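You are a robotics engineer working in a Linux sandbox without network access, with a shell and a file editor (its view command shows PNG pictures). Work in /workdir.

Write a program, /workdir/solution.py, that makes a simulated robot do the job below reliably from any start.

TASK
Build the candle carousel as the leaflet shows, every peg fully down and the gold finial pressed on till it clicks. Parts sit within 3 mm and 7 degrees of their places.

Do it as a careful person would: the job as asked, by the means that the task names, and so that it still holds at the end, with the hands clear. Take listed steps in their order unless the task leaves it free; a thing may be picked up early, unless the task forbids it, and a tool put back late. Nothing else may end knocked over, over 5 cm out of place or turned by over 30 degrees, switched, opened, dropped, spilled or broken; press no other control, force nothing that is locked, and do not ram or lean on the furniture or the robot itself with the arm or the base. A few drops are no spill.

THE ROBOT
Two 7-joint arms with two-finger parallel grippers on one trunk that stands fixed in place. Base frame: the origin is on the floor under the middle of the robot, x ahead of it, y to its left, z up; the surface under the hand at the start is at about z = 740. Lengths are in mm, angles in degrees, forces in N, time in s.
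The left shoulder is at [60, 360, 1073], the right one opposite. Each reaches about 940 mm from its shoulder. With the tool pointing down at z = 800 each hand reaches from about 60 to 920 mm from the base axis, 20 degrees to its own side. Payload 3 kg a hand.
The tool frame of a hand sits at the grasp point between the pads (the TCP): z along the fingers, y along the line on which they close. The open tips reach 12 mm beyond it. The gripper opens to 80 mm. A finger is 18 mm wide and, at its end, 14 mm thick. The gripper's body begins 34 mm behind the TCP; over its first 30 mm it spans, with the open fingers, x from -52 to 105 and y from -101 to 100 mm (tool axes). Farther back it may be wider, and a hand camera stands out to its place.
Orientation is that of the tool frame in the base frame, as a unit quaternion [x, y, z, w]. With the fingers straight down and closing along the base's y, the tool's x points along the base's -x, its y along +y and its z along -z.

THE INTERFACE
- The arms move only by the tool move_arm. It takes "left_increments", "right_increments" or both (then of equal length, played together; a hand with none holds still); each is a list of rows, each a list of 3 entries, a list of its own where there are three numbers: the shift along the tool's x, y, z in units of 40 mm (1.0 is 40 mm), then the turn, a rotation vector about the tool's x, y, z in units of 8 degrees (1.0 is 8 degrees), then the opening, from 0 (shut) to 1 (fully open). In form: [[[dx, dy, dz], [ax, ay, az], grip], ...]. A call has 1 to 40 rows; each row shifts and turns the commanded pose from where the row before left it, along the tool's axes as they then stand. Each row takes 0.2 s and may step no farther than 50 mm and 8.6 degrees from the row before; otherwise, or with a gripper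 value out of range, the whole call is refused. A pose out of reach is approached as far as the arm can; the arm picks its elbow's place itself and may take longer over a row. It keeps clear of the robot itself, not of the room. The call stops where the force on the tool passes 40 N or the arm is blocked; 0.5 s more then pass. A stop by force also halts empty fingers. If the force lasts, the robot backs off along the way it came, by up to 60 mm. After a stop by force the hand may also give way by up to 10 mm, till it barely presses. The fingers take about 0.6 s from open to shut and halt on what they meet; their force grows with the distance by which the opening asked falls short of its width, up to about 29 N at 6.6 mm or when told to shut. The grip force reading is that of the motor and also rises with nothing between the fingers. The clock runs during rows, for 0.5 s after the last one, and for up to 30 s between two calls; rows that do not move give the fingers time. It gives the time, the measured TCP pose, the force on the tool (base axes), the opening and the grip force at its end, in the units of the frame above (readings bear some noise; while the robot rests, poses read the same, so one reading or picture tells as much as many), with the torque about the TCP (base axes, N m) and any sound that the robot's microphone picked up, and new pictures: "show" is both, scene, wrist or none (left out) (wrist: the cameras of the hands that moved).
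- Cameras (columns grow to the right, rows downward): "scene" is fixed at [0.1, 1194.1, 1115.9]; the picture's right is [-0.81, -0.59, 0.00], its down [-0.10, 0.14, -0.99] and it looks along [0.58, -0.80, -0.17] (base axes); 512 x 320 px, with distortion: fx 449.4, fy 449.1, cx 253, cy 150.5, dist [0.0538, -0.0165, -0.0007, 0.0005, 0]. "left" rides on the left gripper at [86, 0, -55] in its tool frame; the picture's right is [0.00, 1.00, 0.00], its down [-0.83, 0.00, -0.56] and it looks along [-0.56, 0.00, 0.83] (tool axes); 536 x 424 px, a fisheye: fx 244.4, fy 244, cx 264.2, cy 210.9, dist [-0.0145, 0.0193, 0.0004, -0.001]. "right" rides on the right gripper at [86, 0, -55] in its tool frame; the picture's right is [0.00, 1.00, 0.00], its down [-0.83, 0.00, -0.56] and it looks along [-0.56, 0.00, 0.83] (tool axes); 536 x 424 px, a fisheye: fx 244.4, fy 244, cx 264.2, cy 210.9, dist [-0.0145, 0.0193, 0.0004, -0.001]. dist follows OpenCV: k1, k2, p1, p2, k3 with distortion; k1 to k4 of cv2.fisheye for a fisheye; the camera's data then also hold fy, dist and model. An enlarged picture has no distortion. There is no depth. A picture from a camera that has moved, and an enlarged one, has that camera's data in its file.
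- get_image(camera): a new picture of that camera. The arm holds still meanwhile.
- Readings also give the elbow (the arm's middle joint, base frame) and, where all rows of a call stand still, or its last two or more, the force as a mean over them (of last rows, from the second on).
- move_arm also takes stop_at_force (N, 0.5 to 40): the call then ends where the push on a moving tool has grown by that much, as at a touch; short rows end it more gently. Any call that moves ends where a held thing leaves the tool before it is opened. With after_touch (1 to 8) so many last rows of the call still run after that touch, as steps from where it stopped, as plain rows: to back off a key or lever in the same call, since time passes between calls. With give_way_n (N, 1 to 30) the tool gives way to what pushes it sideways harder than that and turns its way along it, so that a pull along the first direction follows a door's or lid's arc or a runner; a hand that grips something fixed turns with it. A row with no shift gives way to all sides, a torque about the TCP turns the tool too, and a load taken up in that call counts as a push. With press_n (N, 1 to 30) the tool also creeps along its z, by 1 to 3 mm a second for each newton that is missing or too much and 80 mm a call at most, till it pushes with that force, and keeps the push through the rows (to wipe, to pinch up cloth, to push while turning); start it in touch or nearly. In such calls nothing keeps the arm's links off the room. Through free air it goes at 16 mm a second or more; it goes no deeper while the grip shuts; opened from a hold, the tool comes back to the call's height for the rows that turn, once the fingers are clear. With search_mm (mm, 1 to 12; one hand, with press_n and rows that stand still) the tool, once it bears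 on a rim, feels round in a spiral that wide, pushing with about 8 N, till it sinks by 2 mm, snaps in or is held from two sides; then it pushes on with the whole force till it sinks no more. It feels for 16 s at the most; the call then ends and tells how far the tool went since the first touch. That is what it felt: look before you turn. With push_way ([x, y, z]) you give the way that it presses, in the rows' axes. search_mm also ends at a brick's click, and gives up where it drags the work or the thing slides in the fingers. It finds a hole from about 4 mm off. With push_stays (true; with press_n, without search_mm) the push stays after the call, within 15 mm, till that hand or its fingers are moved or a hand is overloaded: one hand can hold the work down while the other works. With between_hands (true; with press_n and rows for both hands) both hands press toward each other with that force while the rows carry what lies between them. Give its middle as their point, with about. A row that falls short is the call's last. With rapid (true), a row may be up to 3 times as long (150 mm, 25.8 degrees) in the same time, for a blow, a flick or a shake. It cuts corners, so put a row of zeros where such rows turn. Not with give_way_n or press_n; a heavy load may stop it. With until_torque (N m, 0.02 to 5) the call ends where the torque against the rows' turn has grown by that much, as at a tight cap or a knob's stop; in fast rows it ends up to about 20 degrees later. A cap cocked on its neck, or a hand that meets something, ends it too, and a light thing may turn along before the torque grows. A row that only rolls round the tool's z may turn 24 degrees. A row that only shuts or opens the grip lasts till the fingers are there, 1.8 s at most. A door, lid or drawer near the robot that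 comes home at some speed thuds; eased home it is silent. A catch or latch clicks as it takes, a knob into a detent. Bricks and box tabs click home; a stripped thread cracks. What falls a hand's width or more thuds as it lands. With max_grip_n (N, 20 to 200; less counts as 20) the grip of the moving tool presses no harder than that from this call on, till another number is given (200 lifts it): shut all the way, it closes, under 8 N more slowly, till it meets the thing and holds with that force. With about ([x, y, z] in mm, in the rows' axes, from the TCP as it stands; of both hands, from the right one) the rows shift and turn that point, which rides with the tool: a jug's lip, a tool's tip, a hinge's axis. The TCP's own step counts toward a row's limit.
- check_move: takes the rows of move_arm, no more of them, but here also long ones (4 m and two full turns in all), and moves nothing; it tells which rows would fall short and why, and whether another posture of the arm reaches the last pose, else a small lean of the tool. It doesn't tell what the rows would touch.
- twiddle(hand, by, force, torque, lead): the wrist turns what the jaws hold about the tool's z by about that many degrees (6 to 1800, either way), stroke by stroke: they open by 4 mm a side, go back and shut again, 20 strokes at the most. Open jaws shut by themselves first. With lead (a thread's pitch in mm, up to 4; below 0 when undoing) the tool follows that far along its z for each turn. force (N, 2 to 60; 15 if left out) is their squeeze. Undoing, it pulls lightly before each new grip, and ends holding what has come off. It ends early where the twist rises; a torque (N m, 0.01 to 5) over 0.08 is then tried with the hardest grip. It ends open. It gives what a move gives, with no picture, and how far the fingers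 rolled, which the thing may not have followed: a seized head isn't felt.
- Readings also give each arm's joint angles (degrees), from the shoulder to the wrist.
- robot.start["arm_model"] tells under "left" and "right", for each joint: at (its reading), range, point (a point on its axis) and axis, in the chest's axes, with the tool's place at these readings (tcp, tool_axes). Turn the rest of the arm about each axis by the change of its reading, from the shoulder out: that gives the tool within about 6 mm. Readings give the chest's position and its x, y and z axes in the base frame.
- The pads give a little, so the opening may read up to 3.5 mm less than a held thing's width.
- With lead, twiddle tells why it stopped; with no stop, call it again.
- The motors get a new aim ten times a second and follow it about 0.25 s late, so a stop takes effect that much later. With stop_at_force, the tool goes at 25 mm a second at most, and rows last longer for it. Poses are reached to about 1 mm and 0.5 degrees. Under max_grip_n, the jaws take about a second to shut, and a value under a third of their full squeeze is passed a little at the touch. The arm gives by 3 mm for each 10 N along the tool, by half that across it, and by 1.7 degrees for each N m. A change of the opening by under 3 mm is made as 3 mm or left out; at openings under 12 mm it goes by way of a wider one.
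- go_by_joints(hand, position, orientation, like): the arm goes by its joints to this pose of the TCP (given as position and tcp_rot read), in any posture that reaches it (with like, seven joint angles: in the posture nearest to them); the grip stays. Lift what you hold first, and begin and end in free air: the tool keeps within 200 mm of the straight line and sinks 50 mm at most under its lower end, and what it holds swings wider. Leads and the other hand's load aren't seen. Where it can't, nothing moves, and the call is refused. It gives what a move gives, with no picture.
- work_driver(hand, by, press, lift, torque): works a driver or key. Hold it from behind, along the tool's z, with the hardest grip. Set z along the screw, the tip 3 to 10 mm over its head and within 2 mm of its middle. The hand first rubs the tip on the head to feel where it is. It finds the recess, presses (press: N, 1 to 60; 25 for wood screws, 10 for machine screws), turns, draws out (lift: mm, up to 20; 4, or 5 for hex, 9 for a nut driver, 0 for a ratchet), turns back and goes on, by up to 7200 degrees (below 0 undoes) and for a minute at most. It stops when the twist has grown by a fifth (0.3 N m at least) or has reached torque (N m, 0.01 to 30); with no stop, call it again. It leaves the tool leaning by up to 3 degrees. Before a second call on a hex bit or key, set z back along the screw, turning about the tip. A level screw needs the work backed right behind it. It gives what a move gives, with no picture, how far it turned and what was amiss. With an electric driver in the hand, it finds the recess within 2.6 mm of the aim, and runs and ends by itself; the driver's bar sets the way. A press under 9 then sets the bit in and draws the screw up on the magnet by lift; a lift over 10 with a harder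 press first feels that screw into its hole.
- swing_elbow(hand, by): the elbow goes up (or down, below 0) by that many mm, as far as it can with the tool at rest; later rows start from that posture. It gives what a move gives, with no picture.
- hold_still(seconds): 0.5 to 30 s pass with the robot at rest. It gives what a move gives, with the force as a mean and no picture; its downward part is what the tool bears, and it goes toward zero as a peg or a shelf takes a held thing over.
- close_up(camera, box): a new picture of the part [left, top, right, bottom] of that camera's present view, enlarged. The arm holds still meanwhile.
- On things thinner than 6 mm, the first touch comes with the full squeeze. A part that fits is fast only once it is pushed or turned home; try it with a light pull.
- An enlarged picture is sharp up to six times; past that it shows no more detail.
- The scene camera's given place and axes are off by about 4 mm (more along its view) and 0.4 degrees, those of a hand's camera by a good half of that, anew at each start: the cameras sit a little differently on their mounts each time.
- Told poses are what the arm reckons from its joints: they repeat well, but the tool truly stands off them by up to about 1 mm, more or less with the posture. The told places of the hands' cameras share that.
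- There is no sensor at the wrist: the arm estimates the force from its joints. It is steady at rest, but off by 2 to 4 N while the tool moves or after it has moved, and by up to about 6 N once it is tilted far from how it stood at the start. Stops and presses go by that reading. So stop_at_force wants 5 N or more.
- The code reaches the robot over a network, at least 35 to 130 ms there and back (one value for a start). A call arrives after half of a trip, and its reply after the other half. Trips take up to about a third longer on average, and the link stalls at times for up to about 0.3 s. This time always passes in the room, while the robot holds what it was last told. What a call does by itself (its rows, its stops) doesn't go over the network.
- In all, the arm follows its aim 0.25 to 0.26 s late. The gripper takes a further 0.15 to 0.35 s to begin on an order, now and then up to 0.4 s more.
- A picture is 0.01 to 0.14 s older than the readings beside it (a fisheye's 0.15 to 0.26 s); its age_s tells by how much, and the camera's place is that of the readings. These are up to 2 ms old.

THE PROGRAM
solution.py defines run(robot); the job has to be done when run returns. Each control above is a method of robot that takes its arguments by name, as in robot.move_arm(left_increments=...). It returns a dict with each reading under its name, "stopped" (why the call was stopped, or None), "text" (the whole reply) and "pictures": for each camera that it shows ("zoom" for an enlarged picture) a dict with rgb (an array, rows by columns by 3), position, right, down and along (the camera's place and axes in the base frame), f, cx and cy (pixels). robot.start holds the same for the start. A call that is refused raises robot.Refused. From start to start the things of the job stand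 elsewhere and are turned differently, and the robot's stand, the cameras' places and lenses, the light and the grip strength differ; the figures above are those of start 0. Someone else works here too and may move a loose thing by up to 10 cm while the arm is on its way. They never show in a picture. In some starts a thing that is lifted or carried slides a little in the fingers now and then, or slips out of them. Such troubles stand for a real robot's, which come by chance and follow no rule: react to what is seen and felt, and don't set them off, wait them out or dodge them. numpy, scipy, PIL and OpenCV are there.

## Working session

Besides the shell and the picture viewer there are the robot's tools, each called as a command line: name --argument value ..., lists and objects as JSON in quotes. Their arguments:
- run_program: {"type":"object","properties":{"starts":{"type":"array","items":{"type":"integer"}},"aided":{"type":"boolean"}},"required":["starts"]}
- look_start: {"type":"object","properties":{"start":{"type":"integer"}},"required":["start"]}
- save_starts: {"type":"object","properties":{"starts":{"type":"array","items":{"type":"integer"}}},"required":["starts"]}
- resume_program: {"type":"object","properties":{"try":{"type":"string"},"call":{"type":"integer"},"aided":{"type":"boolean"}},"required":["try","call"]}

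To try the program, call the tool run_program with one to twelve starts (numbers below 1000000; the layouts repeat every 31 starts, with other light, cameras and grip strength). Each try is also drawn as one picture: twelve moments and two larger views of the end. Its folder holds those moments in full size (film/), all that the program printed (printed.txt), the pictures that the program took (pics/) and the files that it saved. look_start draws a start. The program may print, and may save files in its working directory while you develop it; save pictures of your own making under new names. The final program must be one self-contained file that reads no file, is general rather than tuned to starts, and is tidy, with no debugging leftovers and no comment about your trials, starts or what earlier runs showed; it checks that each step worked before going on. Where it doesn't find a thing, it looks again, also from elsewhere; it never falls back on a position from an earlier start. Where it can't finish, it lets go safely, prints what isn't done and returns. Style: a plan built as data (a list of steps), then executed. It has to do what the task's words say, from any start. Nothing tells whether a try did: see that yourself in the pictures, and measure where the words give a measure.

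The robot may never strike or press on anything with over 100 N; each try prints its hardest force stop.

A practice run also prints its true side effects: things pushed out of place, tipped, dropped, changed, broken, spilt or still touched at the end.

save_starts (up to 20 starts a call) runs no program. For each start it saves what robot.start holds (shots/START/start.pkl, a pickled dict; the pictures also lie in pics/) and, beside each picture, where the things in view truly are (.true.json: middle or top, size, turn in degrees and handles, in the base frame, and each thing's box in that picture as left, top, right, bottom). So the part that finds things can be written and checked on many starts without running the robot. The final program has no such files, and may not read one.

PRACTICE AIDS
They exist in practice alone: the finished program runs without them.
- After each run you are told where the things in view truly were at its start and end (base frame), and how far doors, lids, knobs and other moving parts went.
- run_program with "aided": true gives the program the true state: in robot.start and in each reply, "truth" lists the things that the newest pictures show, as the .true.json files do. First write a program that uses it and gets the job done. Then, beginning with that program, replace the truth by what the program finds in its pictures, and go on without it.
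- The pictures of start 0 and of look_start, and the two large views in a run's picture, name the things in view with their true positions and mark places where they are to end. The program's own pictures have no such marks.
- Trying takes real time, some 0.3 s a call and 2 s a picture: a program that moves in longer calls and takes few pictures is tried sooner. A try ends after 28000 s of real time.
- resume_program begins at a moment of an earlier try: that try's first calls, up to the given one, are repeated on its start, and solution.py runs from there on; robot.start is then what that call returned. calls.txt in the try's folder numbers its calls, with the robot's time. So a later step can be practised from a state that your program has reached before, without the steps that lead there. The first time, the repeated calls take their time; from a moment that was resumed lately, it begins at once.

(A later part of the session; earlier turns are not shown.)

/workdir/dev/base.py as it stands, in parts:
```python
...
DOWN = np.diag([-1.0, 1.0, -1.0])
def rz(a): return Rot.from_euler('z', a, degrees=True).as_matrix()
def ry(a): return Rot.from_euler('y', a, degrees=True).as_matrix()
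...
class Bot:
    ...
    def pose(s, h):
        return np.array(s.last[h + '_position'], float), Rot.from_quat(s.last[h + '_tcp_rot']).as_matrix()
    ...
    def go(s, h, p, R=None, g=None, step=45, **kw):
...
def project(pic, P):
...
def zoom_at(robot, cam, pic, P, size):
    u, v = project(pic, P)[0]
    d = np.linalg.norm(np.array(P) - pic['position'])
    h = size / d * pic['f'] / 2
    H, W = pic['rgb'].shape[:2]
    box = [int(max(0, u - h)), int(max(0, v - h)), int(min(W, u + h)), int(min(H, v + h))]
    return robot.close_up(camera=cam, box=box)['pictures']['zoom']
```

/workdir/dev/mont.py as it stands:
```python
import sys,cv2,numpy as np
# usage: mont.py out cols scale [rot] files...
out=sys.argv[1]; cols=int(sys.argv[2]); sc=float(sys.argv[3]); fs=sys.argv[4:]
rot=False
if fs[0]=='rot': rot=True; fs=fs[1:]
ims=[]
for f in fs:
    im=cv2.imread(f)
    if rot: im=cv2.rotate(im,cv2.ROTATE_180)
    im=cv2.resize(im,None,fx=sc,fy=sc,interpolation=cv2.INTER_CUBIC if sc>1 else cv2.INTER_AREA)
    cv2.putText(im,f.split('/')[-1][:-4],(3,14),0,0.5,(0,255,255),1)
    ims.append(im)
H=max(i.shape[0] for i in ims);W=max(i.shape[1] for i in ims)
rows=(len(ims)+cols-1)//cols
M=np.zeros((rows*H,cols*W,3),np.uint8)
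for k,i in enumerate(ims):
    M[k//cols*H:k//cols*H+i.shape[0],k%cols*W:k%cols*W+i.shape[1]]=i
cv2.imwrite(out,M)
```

run_program --starts '[0]' --aided true

```text
start 0: the program ran to its end; ended at 30 s after 28 calls; force stops 0; side effects: none; picture: runs/005_start0/film.png
truly, at the start (base frame, mm): carousel plinth middle [740.0, 99.0, 756.0], turned -93.0 degrees; carousel turntable middle [892.0, 527.0, 818.0], turned 158.0 degrees; carousel snowman middle [610.0, 325.0, 778.0], turned 141.0 degrees; carousel snowman middle [587.0, 283.0, 770.0], turned 3.0 degrees; carousel snowman middle [886.0, 341.0, 778.0], turned -94.0 degrees; carousel pillar middle [630.0, 490.0, 801.0], turned -90.0 degrees; carousel pillar middle [685.0, 490.0, 801.0], turned -90.0 degrees; carousel pillar middle [740.0, 490.0, 801.0], turned -90.0 degrees; carousel canopy middle [767.0, 348.0, 760.0], turned -90.0 degrees; vane hub middle [878.0, -264.0, 764.0], turned 133.0 degrees; carousel vane middle [609.0, -180.0, 763.0], turned -82.0 degrees; carousel vane middle [658.0, -173.0, 763.0], turned -82.0 degrees; carousel vane middle [708.0, -166.0, 763.0], turned -82.0 degrees; carousel vane middle [742.0, -350.0, 751.0], turned -23.0 degrees; carousel vane middle [807.0, -152.0, 763.0], turned -82.0 degrees; carousel vane middle [857.0, -145.0, 763.0], turned -82.0 degrees
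truly, at the end (base frame, mm): carousel plinth middle [740.0, 99.0, 756.0], turned -93.0 degrees; carousel turntable middle [892.0, 527.0, 818.0], turned 158.0 degrees; carousel snowman middle [610.0, 325.0, 778.0], turned 141.0 degrees; carousel snowman middle [587.0, 283.0, 770.0], turned 3.0 degrees; carousel snowman middle [886.0, 341.0, 778.0], turned -94.0 degrees; carousel pillar middle [630.0, 490.0, 801.0], turned -90.0 degrees; carousel pillar middle [685.0, 490.0, 801.0], turned -90.0 degrees; carousel pillar middle [740.0, 490.0, 801.0], turned -90.0 degrees; carousel canopy middle [767.0, 348.0, 760.0], turned -90.0 degrees; vane hub middle [878.0, -264.0, 764.0], turned 133.0 degrees; carousel vane middle [609.0, -180.0, 763.0], turned -82.0 degrees; carousel vane middle [658.0, -173.0, 763.0], turned -82.0 degrees; carousel vane middle [708.0, -166.0, 763.0], turned -82.0 degrees; carousel vane middle [742.0, -350.0, 751.0], turned -23.0 degrees; carousel vane middle [807.0, -152.0, 763.0], turned -82.0 degrees; carousel vane middle [857.0, -145.0, 763.0], turned -82.0 degrees
5.67 times; it has an f, cx and cy of its own
4.49 times; it has an f, cx and cy of its own
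5.17 times; it has an f, cx and cy of its own
5.59 times; it has an f, cx and cy of its own
4.60 times; it has an f, cx and cy of its own
5.24 times; it has an f, cx and cy of its own
[786.8, 348.5, 919.1] [787.   348.   918.88]
[635.2, 305.1, 882.3] [635.   305.   882.18]
[760.0, 100.6, 918.4] [760.    99.   919.88]
[896.2, -264.5, 872.5] [ 898.46768655 -264.          872.75525976]
[799.9, -159.9, 857.5] [ 798.   -160.    857.64]
[772.7, -349.7, 877.7] [ 771.   -350.    876.26]
[647.9, -179.7, 856.6] [ 648.   -180.    857.64]
[553.6, -180.2, 886.5] [ 553.4062731  -180.          886.15383496]
[610.5, -158.7, 896.1] [ 610.         -157.98567268  896.50278163]
46.510637521743774
```

```bash
cd /workdir; P=runs/005_start0/pics; ls $P/*zoom.png | tr '\n' ' '; Z=($(ls $P/*zoom.png)); python3 dev/mont.py view/a.png 3 1 rot ${Z[@]:0:6}; python3 dev/mont.py view/b.png 3 1 rot ${Z[@]:6:9}
```

```text
runs/005_start0/pics/002_zoom.png runs/005_start0/pics/003_zoom.png runs/005_start0/pics/004_zoom.png runs/005_start0/pics/005_zoom.png runs/005_start0/pics/006_zoom.png runs/005_start0/pics/007_zoom.png runs/005_start0/pics/011_zoom.png runs/005_start0/pics/013_zoom.png runs/005_start0/pics/016_zoom.png runs/005_start0/pics/020_zoom.png runs/005_start0/pics/022_zoom.png runs/005_start0/pics/024_zoom.png runs/005_start0/pics/027_zoom.png runs/005_start0/pics/029_zoom.png runs/005_start0/pics/033_zoom.png 
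```

View /workdir/view/a.png

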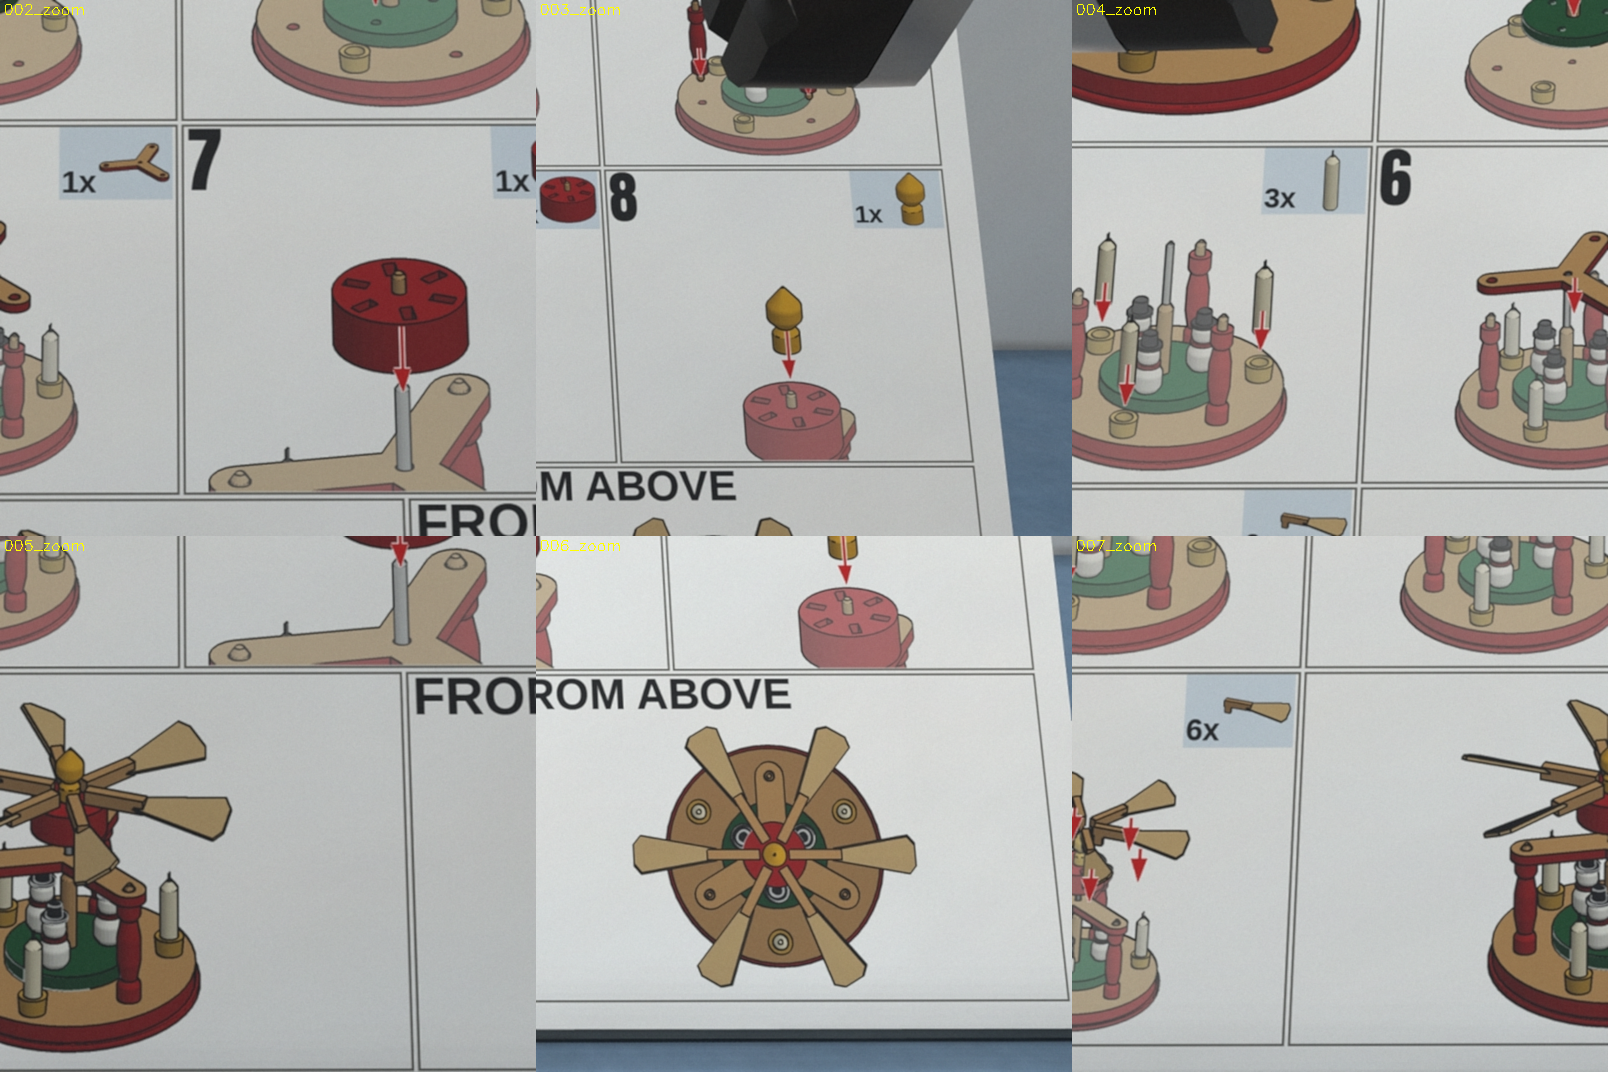

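View /workdir/view/b.png

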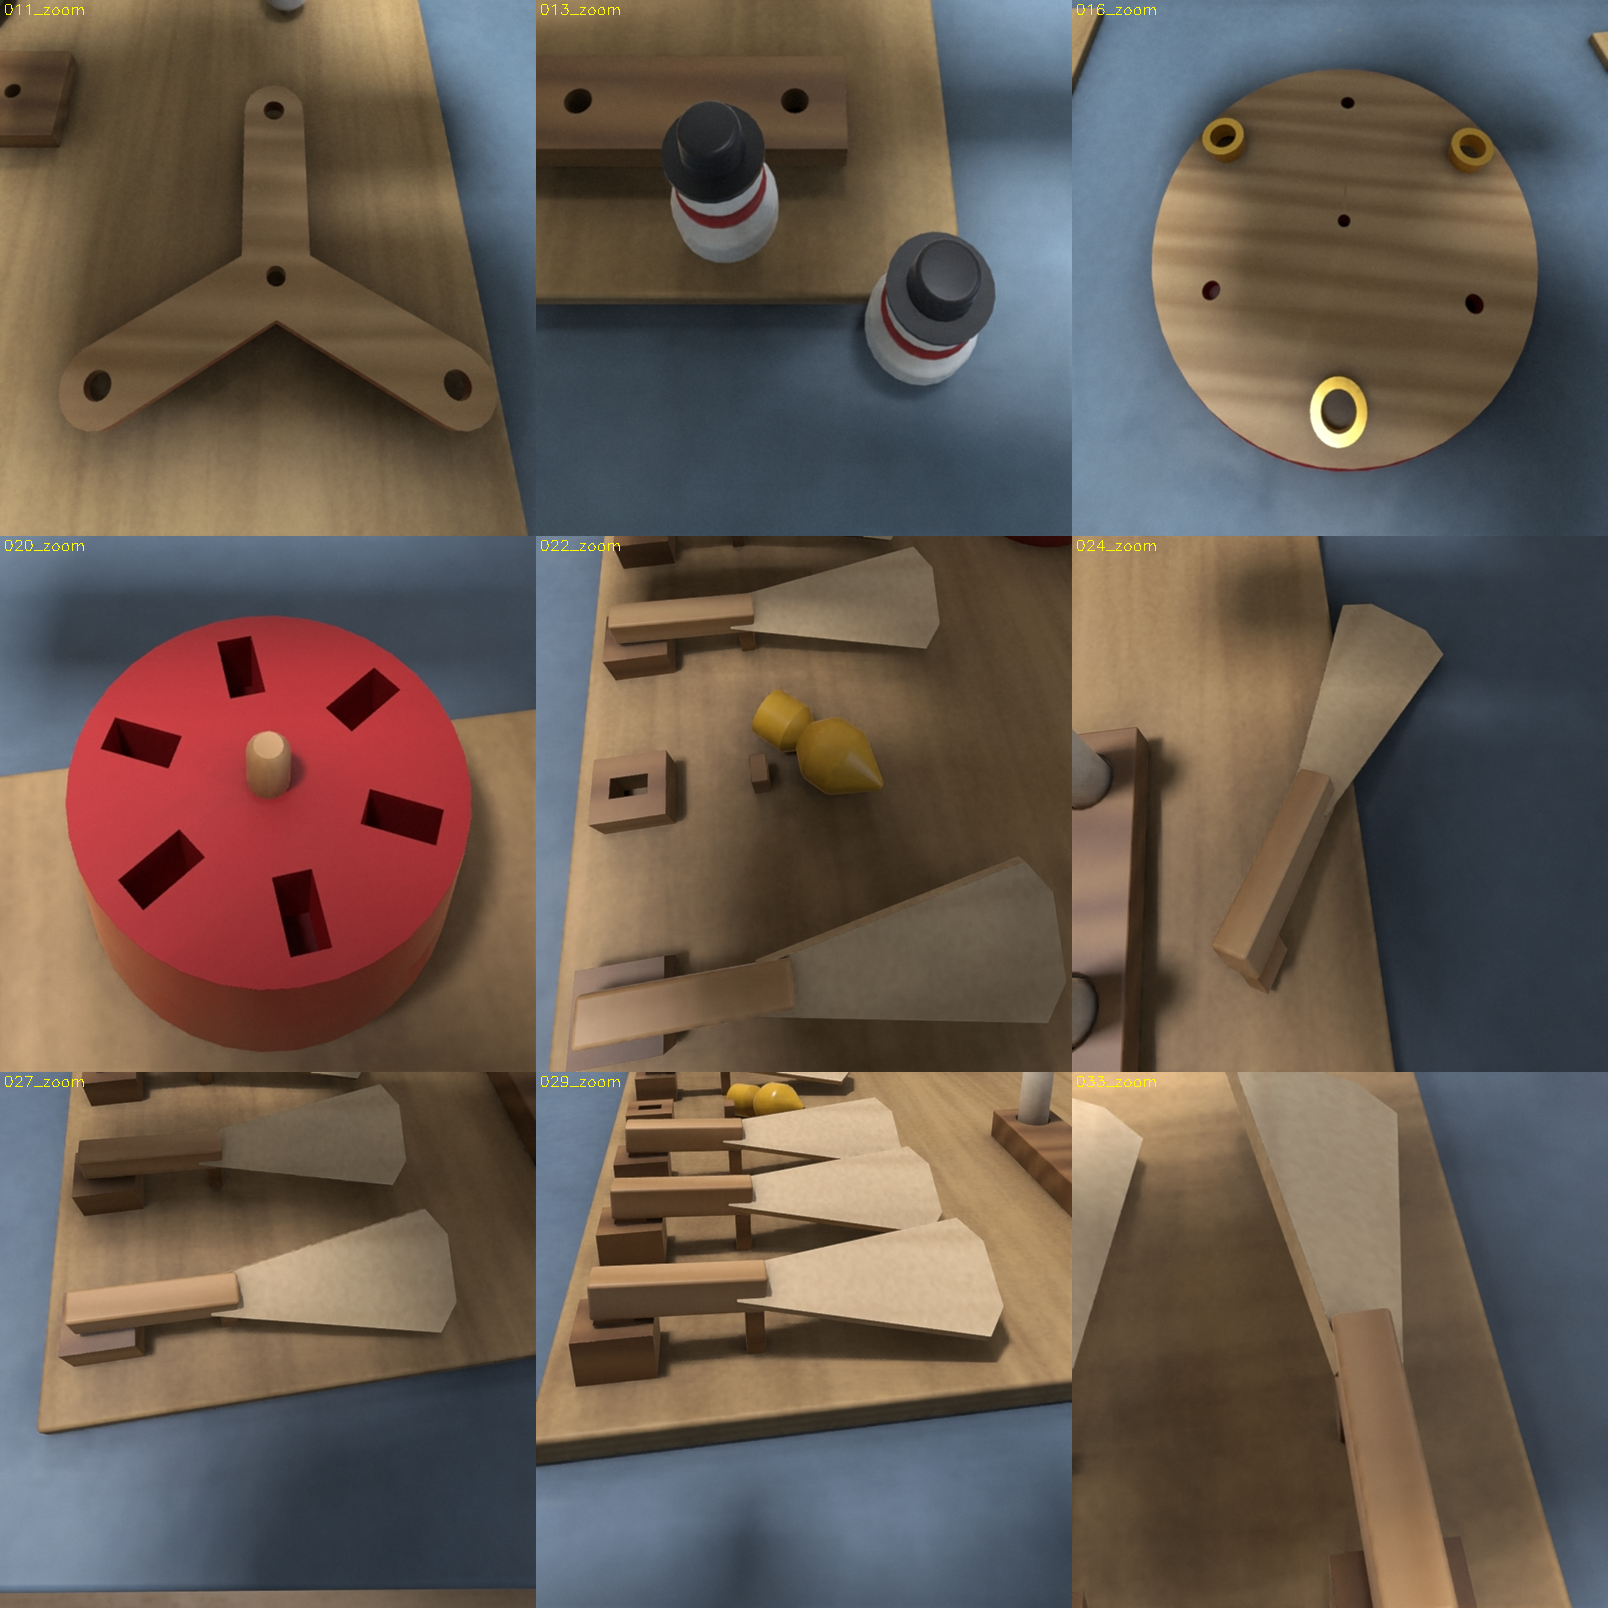

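```bash
cd /workdir; cat > dev/e1.py <<'E'
def run(robot):
    b = Bot(robot)
    out=[]
    # bring left hand near the scene camera and photograph it from three sides
    sc = robot.start['pictures']['scene']
    P = np.array([400, 620, 960.])
    v = P - sc['position']; a = np.degrees(np.arctan2(v[1], v[0]))
    for R in (rz(a)@DOWN, rz(a+90)@DOWN, rz(a+180)@DOWN):
        r = b.go('left', P, R, g=1.0); r = b.go('left', P, R)
        z = zoom_at(robot,'scene',sc,P+[0,0,70],260); out.append((z,b.pose('left')))
    b.go('left', P, rz(a+90)@DOWN, g=0.2)
    R = rz(a)@DOWN
    r = b.go('left', P, R, g=0.2); r = b.go('left', P, R)
    z = zoom_at(robot,'scene',sc,P+[0,0,20],110); out.append((z,b.pose('left')))
    R = rz(a+90)@DOWN
    r = b.go('left', P, R, g=0.2); r = b.go('left', P, R)
    z = zoom_at(robot,'scene',sc,P+[0,0,20],110); out.append((z,b.pose('left')))
    R = rz(a+180)@ry(-80)@DOWN
    r = b.go('left', P+[0,0,30], R, g=0.2); r = b.go('left', P+[0,0,30], R); print(r['text'])
    z = zoom_at(robot,'scene',sc,P+[0,0,60],260); out.append((z,b.pose('left')))
    pickle.dump(out,open('hand.pkl','wb'))
E
cat dev/base.py dev/e1.py > solution.py
```

```text
(no output)
```

run_program --starts '[0]'

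```text
start 0: the program ran to its end; ended at 28 s after 19 calls; force stops 0; side effects: none; picture: runs/006_start0/film.png
truly, at the start (base frame, mm): carousel plinth middle [740.0, 99.0, 756.0], turned -93.0 degrees; carousel turntable middle [892.0, 527.0, 818.0], turned 158.0 degrees; carousel snowman middle [610.0, 325.0, 778.0], turned 141.0 degrees; carousel snowman middle [587.0, 283.0, 770.0], turned 3.0 degrees; carousel snowman middle [886.0, 341.0, 778.0], turned -94.0 degrees; carousel pillar middle [630.0, 490.0, 801.0], turned -90.0 degrees; carousel pillar middle [685.0, 490.0, 801.0], turned -90.0 degrees; carousel pillar middle [740.0, 490.0, 801.0], turned -90.0 degrees; carousel canopy middle [767.0, 348.0, 760.0], turned -90.0 degrees; vane hub middle [878.0, -264.0, 764.0], turned 133.0 degrees; carousel vane middle [609.0, -180.0, 763.0], turned -82.0 degrees; carousel vane middle [658.0, -173.0, 763.0], turned -82.0 degrees; carousel vane middle [708.0, -166.0, 763.0], turned -82.0 degrees; carousel vane middle [742.0, -350.0, 751.0], turned -23.0 degrees; carousel vane middle [807.0, -152.0, 763.0], turned -82.0 degrees; carousel vane middle [857.0, -145.0, 763.0], turned -82.0 degrees
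truly, at the end (base frame, mm): carousel plinth middle [740.0, 99.0, 756.0], turned -93.0 degrees; carousel turntable middle [892.0, 527.0, 818.0], turned 158.0 degrees; carousel snowman middle [610.0, 325.0, 778.0], turned 141.0 degrees; carousel snowman middle [587.0, 283.0, 770.0], turned 3.0 degrees; carousel snowman middle [886.0, 341.0, 778.0], turned -94.0 degrees; carousel pillar middle [630.0, 490.0, 801.0], turned -90.0 degrees; carousel pillar middle [685.0, 490.0, 801.0], turned -90.0 degrees; carousel pillar middle [740.0, 490.0, 801.0], turned -90.0 degrees; carousel canopy middle [767.0, 348.0, 760.0], turned -90.0 degrees; vane hub middle [878.0, -264.0, 764.0], turned 133.0 degrees; carousel vane middle [609.0, -180.0, 763.0], turned -82.0 degrees; carousel vane middle [658.0, -173.0, 763.0], turned -82.0 degrees; carousel vane middle [708.0, -166.0, 763.0], turned -82.0 degrees; carousel vane middle [742.0, -350.0, 751.0], turned -23.0 degrees; carousel vane middle [807.0, -152.0, 763.0], turned -82.0 degrees; carousel vane middle [857.0, -145.0, 763.0], turned -82.0 degrees
t: 27.9
left_position: [400.0, 620.2, 990.9]
left_tcp_rot: [0.681, -0.355, -0.567, -0.299]
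left_ft_force: [2.7, -1.3, 1.4]
left_torque: [-0.01, 0.41, -0.22]
left_width: 16.0
left_grip_force: 0.1
left_joint angles: [-106.9, -80.4, 96.8, 142.4, 3.9, 54.8, 97.3]
left_elbow: [229.9, 84.1, 1115.9]
right_position: [525.9, -153.2, 1023.5]
right_tcp_rot: [-0.001, 1.0, 0.0, 0.0]
right_ft_force: [1.0, 1.9, -3.3]
right_torque: [-0.13, -0.04, -0.01]
right_width: 80.0
right_grip_force: 0.0
right_joint angles: [19.2, -3.3, 4.6, 129.8, 0.3, 53.4, 23.6]
right_elbow: [118.0, -333.1, 1393.0]
left joints allow a turn about the tool's z of: [350.0, -30.0]
chest position: [-0.1, 0.1, 1073.0]
chest axes: [[1.0, 0.0, 0.0001], [0.0, 1.0, 0.0001], [-0.0001, -0.0001, 1.0]]
```

```bash
cd /workdir; ls runs/006_start0; cat > dev/m1.py <<'E'
exec(open('dev/base.py').read())
out=pickle.load(open('runs/006_start0/hand.pkl','rb'))
ims=[]
for k,(z,(p,R)) in enumerate(out):
    im=cv2.resize(z['rgb'][...,::-1].copy(),None,fx=1.6,fy=1.6,interpolation=cv2.INTER_CUBIC)
    # grid in the tool plane facing the camera
    d=R.T@z['along']; ax=0 if abs(d[1])>abs(d[0]) else 1
    big=k in (0,1,2,5); st=20 if big else 10; n=6 if big else 4
    for a in range(-n,n+1):
        for c in range(-9 if big else -6,3):
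            q=np.zeros(3);q[ax]=a*st;q[2]=c*st
            u=(project(z,p+R@q)[0]+.5)*1.6-.5
            cv2.circle(im,tuple(int(round(t)) for t in u),1 if (a and c) else 2,(0,0,255) if (a>=0) else (255,0,0),-1)
    cv2.putText(im,'ax %d step %d'%(ax,st),(5,20),0,.6,(0,255,255),1)
    ims.append(im)
H=max(i.shape[0] for i in ims);W=max(i.shape[1] for i in ims)
M=np.zeros((2*H,3*W,3),np.uint8)
for k,i in enumerate(ims): M[k//3*H:k//3*H+i.shape[0],k%3*W:k%3*W+i.shape[1]]=i
cv2.imwrite('view/a.png',M);print(M.shape)
E
python3 dev/m1.py
```

```text
calls.txt
film
film.png
hand.pkl
pics
printed.txt
solution.py
(1024, 2457, 3)
```

View /workdir/view/a.png

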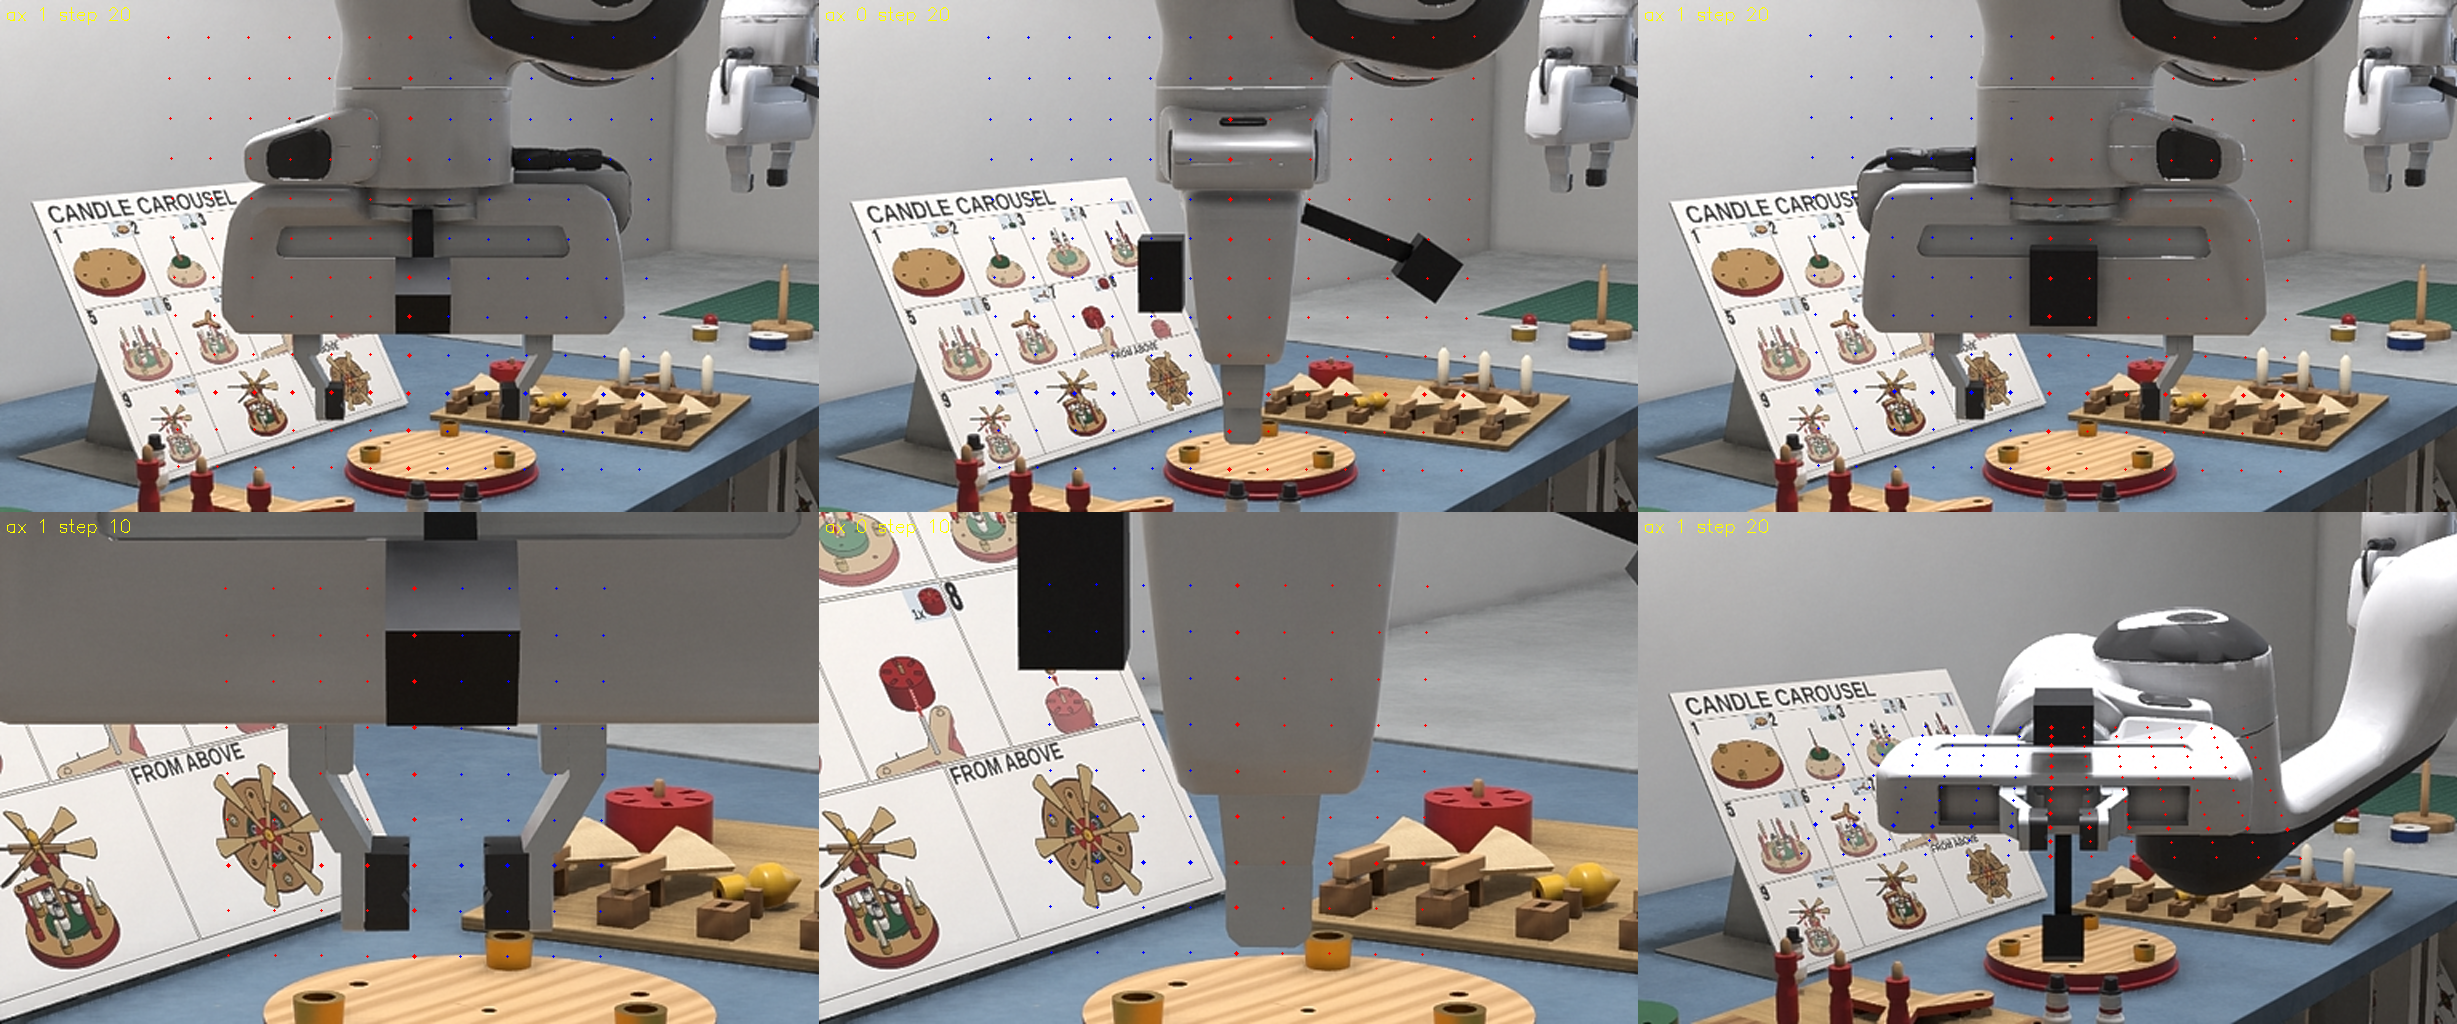

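```bash
cd /workdir
python3 - <<'E'
import pickle,cv2,numpy as np
ims=[]
for s in range(1,21):
    d=pickle.load(open(f'shots/{s}/start.pkl','rb'))
    im=d['pictures']['left']['rgb'][::-1,::-1,::-1][20:300,10:-10]
    ims.append(cv2.resize(im,None,fx=.75,fy=.75,interpolation=cv2.INTER_AREA))
cv2.imwrite('view/a.png',np.vstack([np.hstack(ims[i:i+4]) for i in range(0,20,4)]))
E
```

```text
(no output)
```

View /workdir/view/a.png

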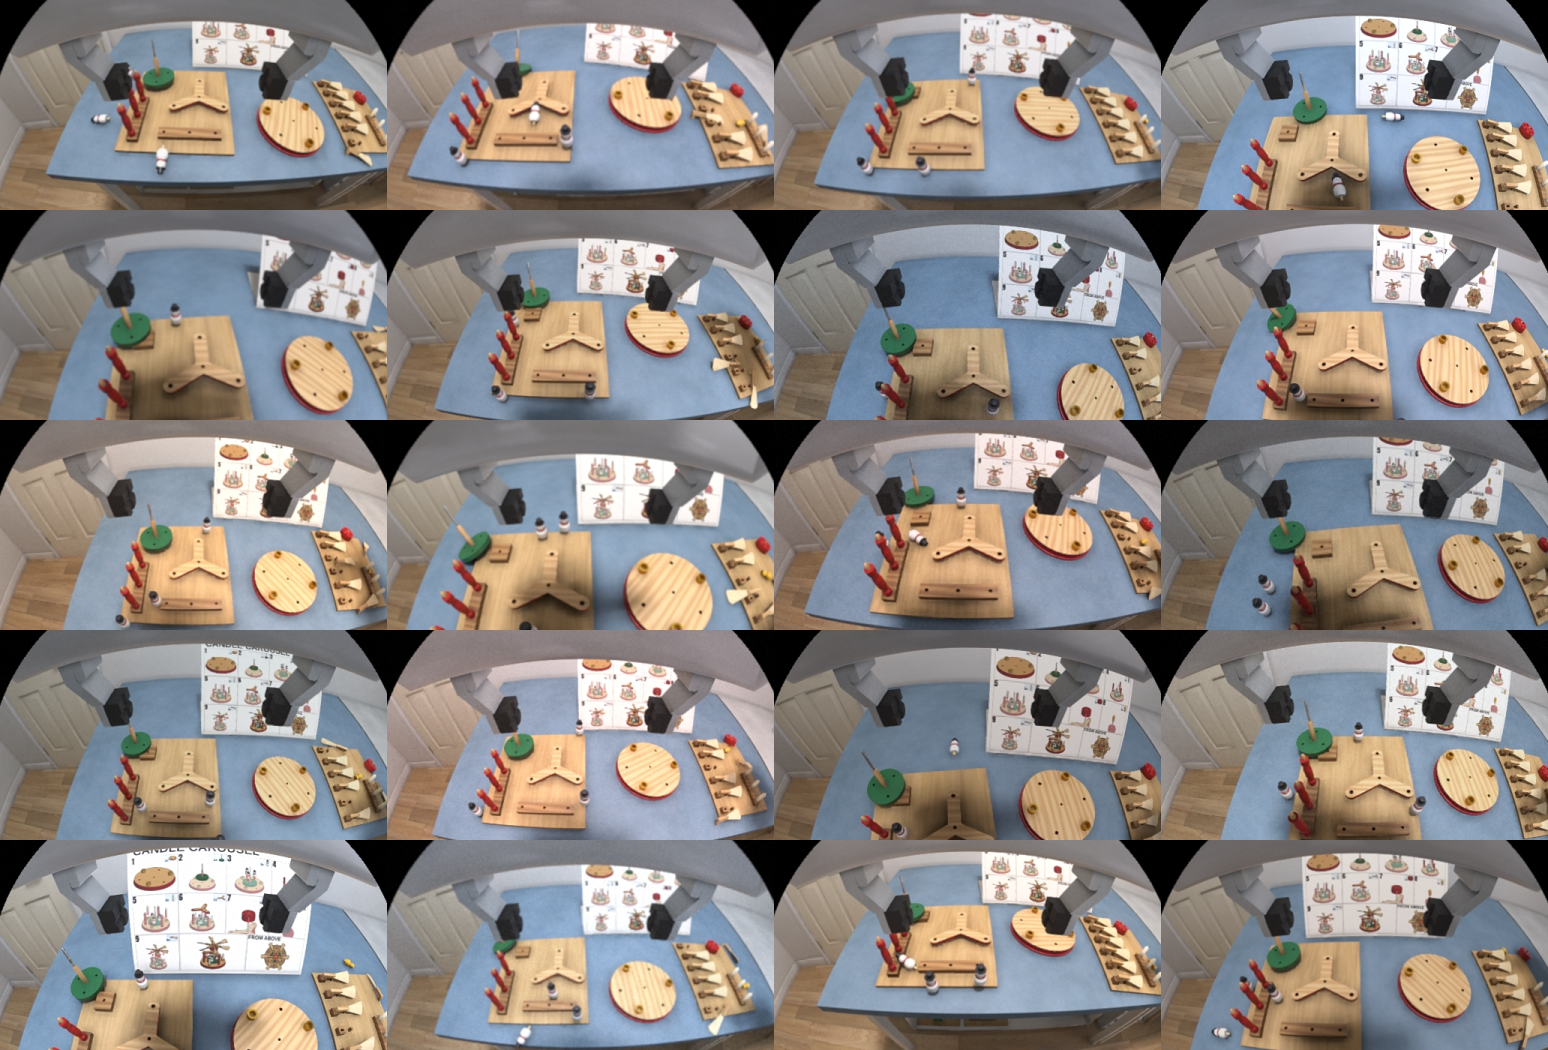

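```bash
cd /workdir; cat >> dev/base.py <<'E'

def zoom_pts(robot, cam, pic, pts):
    uv = project(pic, pts); H, W = pic['rgb'].shape[:2]
    lo, hi = uv.min(0), uv.max(0)
    box = [int(max(0, lo[0])), int(max(0, lo[1])), int(min(W, hi[0] + 1)), int(min(H, hi[1] + 1))]
    return robot.close_up(camera=cam, box=box)['pictures']['zoom']
CAM = np.array([86., 0, -55])
E
cat > dev/e1.py <<'E'
def run(robot):
    b = Bot(robot)
    T = robot.start['truth']
    can = np.array([t['centre'] for t in T if 'canopy' in t['name']][0])
    pl = np.array([t['centre'] for t in T if 'plinth' in t['name']][0])
    vs = np.array([t['centre'] for t in T if t['name'].endswith(' vane') and t['tilt'] < 6])
    C = {'left': can + [-25, 50, 0], 'right': np.array([can[0] - 35, vs[:, 1].mean() - 75, 760])}
    out = {'truth': T}
    for h in ('left', 'right'):
        c = C[h]
        for k, (R, dx) in enumerate(((DOWN, -190), (ry(18) @ DOWN, -20))):
            cam = np.array([c[0] + dx, c[1], 1120])
            r = b.go(h, cam - R @ CAM, R)
            r = b.go(h, cam - R @ CAM, R, show='wrist')
            pic = r['pictures'][h]; out[h, k, 'raw'] = pic
            for i in (-1, 1):
                for j in (-1, 1):
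                    q = c + [i * 105, j * 105, 0]
                    pts = [q + [u, v, 0] for u in (-130, 0, 130) for v in (-130, 0, 130)]
                    out[h, k, i, j] = zoom_pts(robot, h, pic, pts)
    pickle.dump(out, open('survey.pkl', 'wb'))
E
cat dev/base.py dev/e1.py > solution.py
```

```text
(no output)
```

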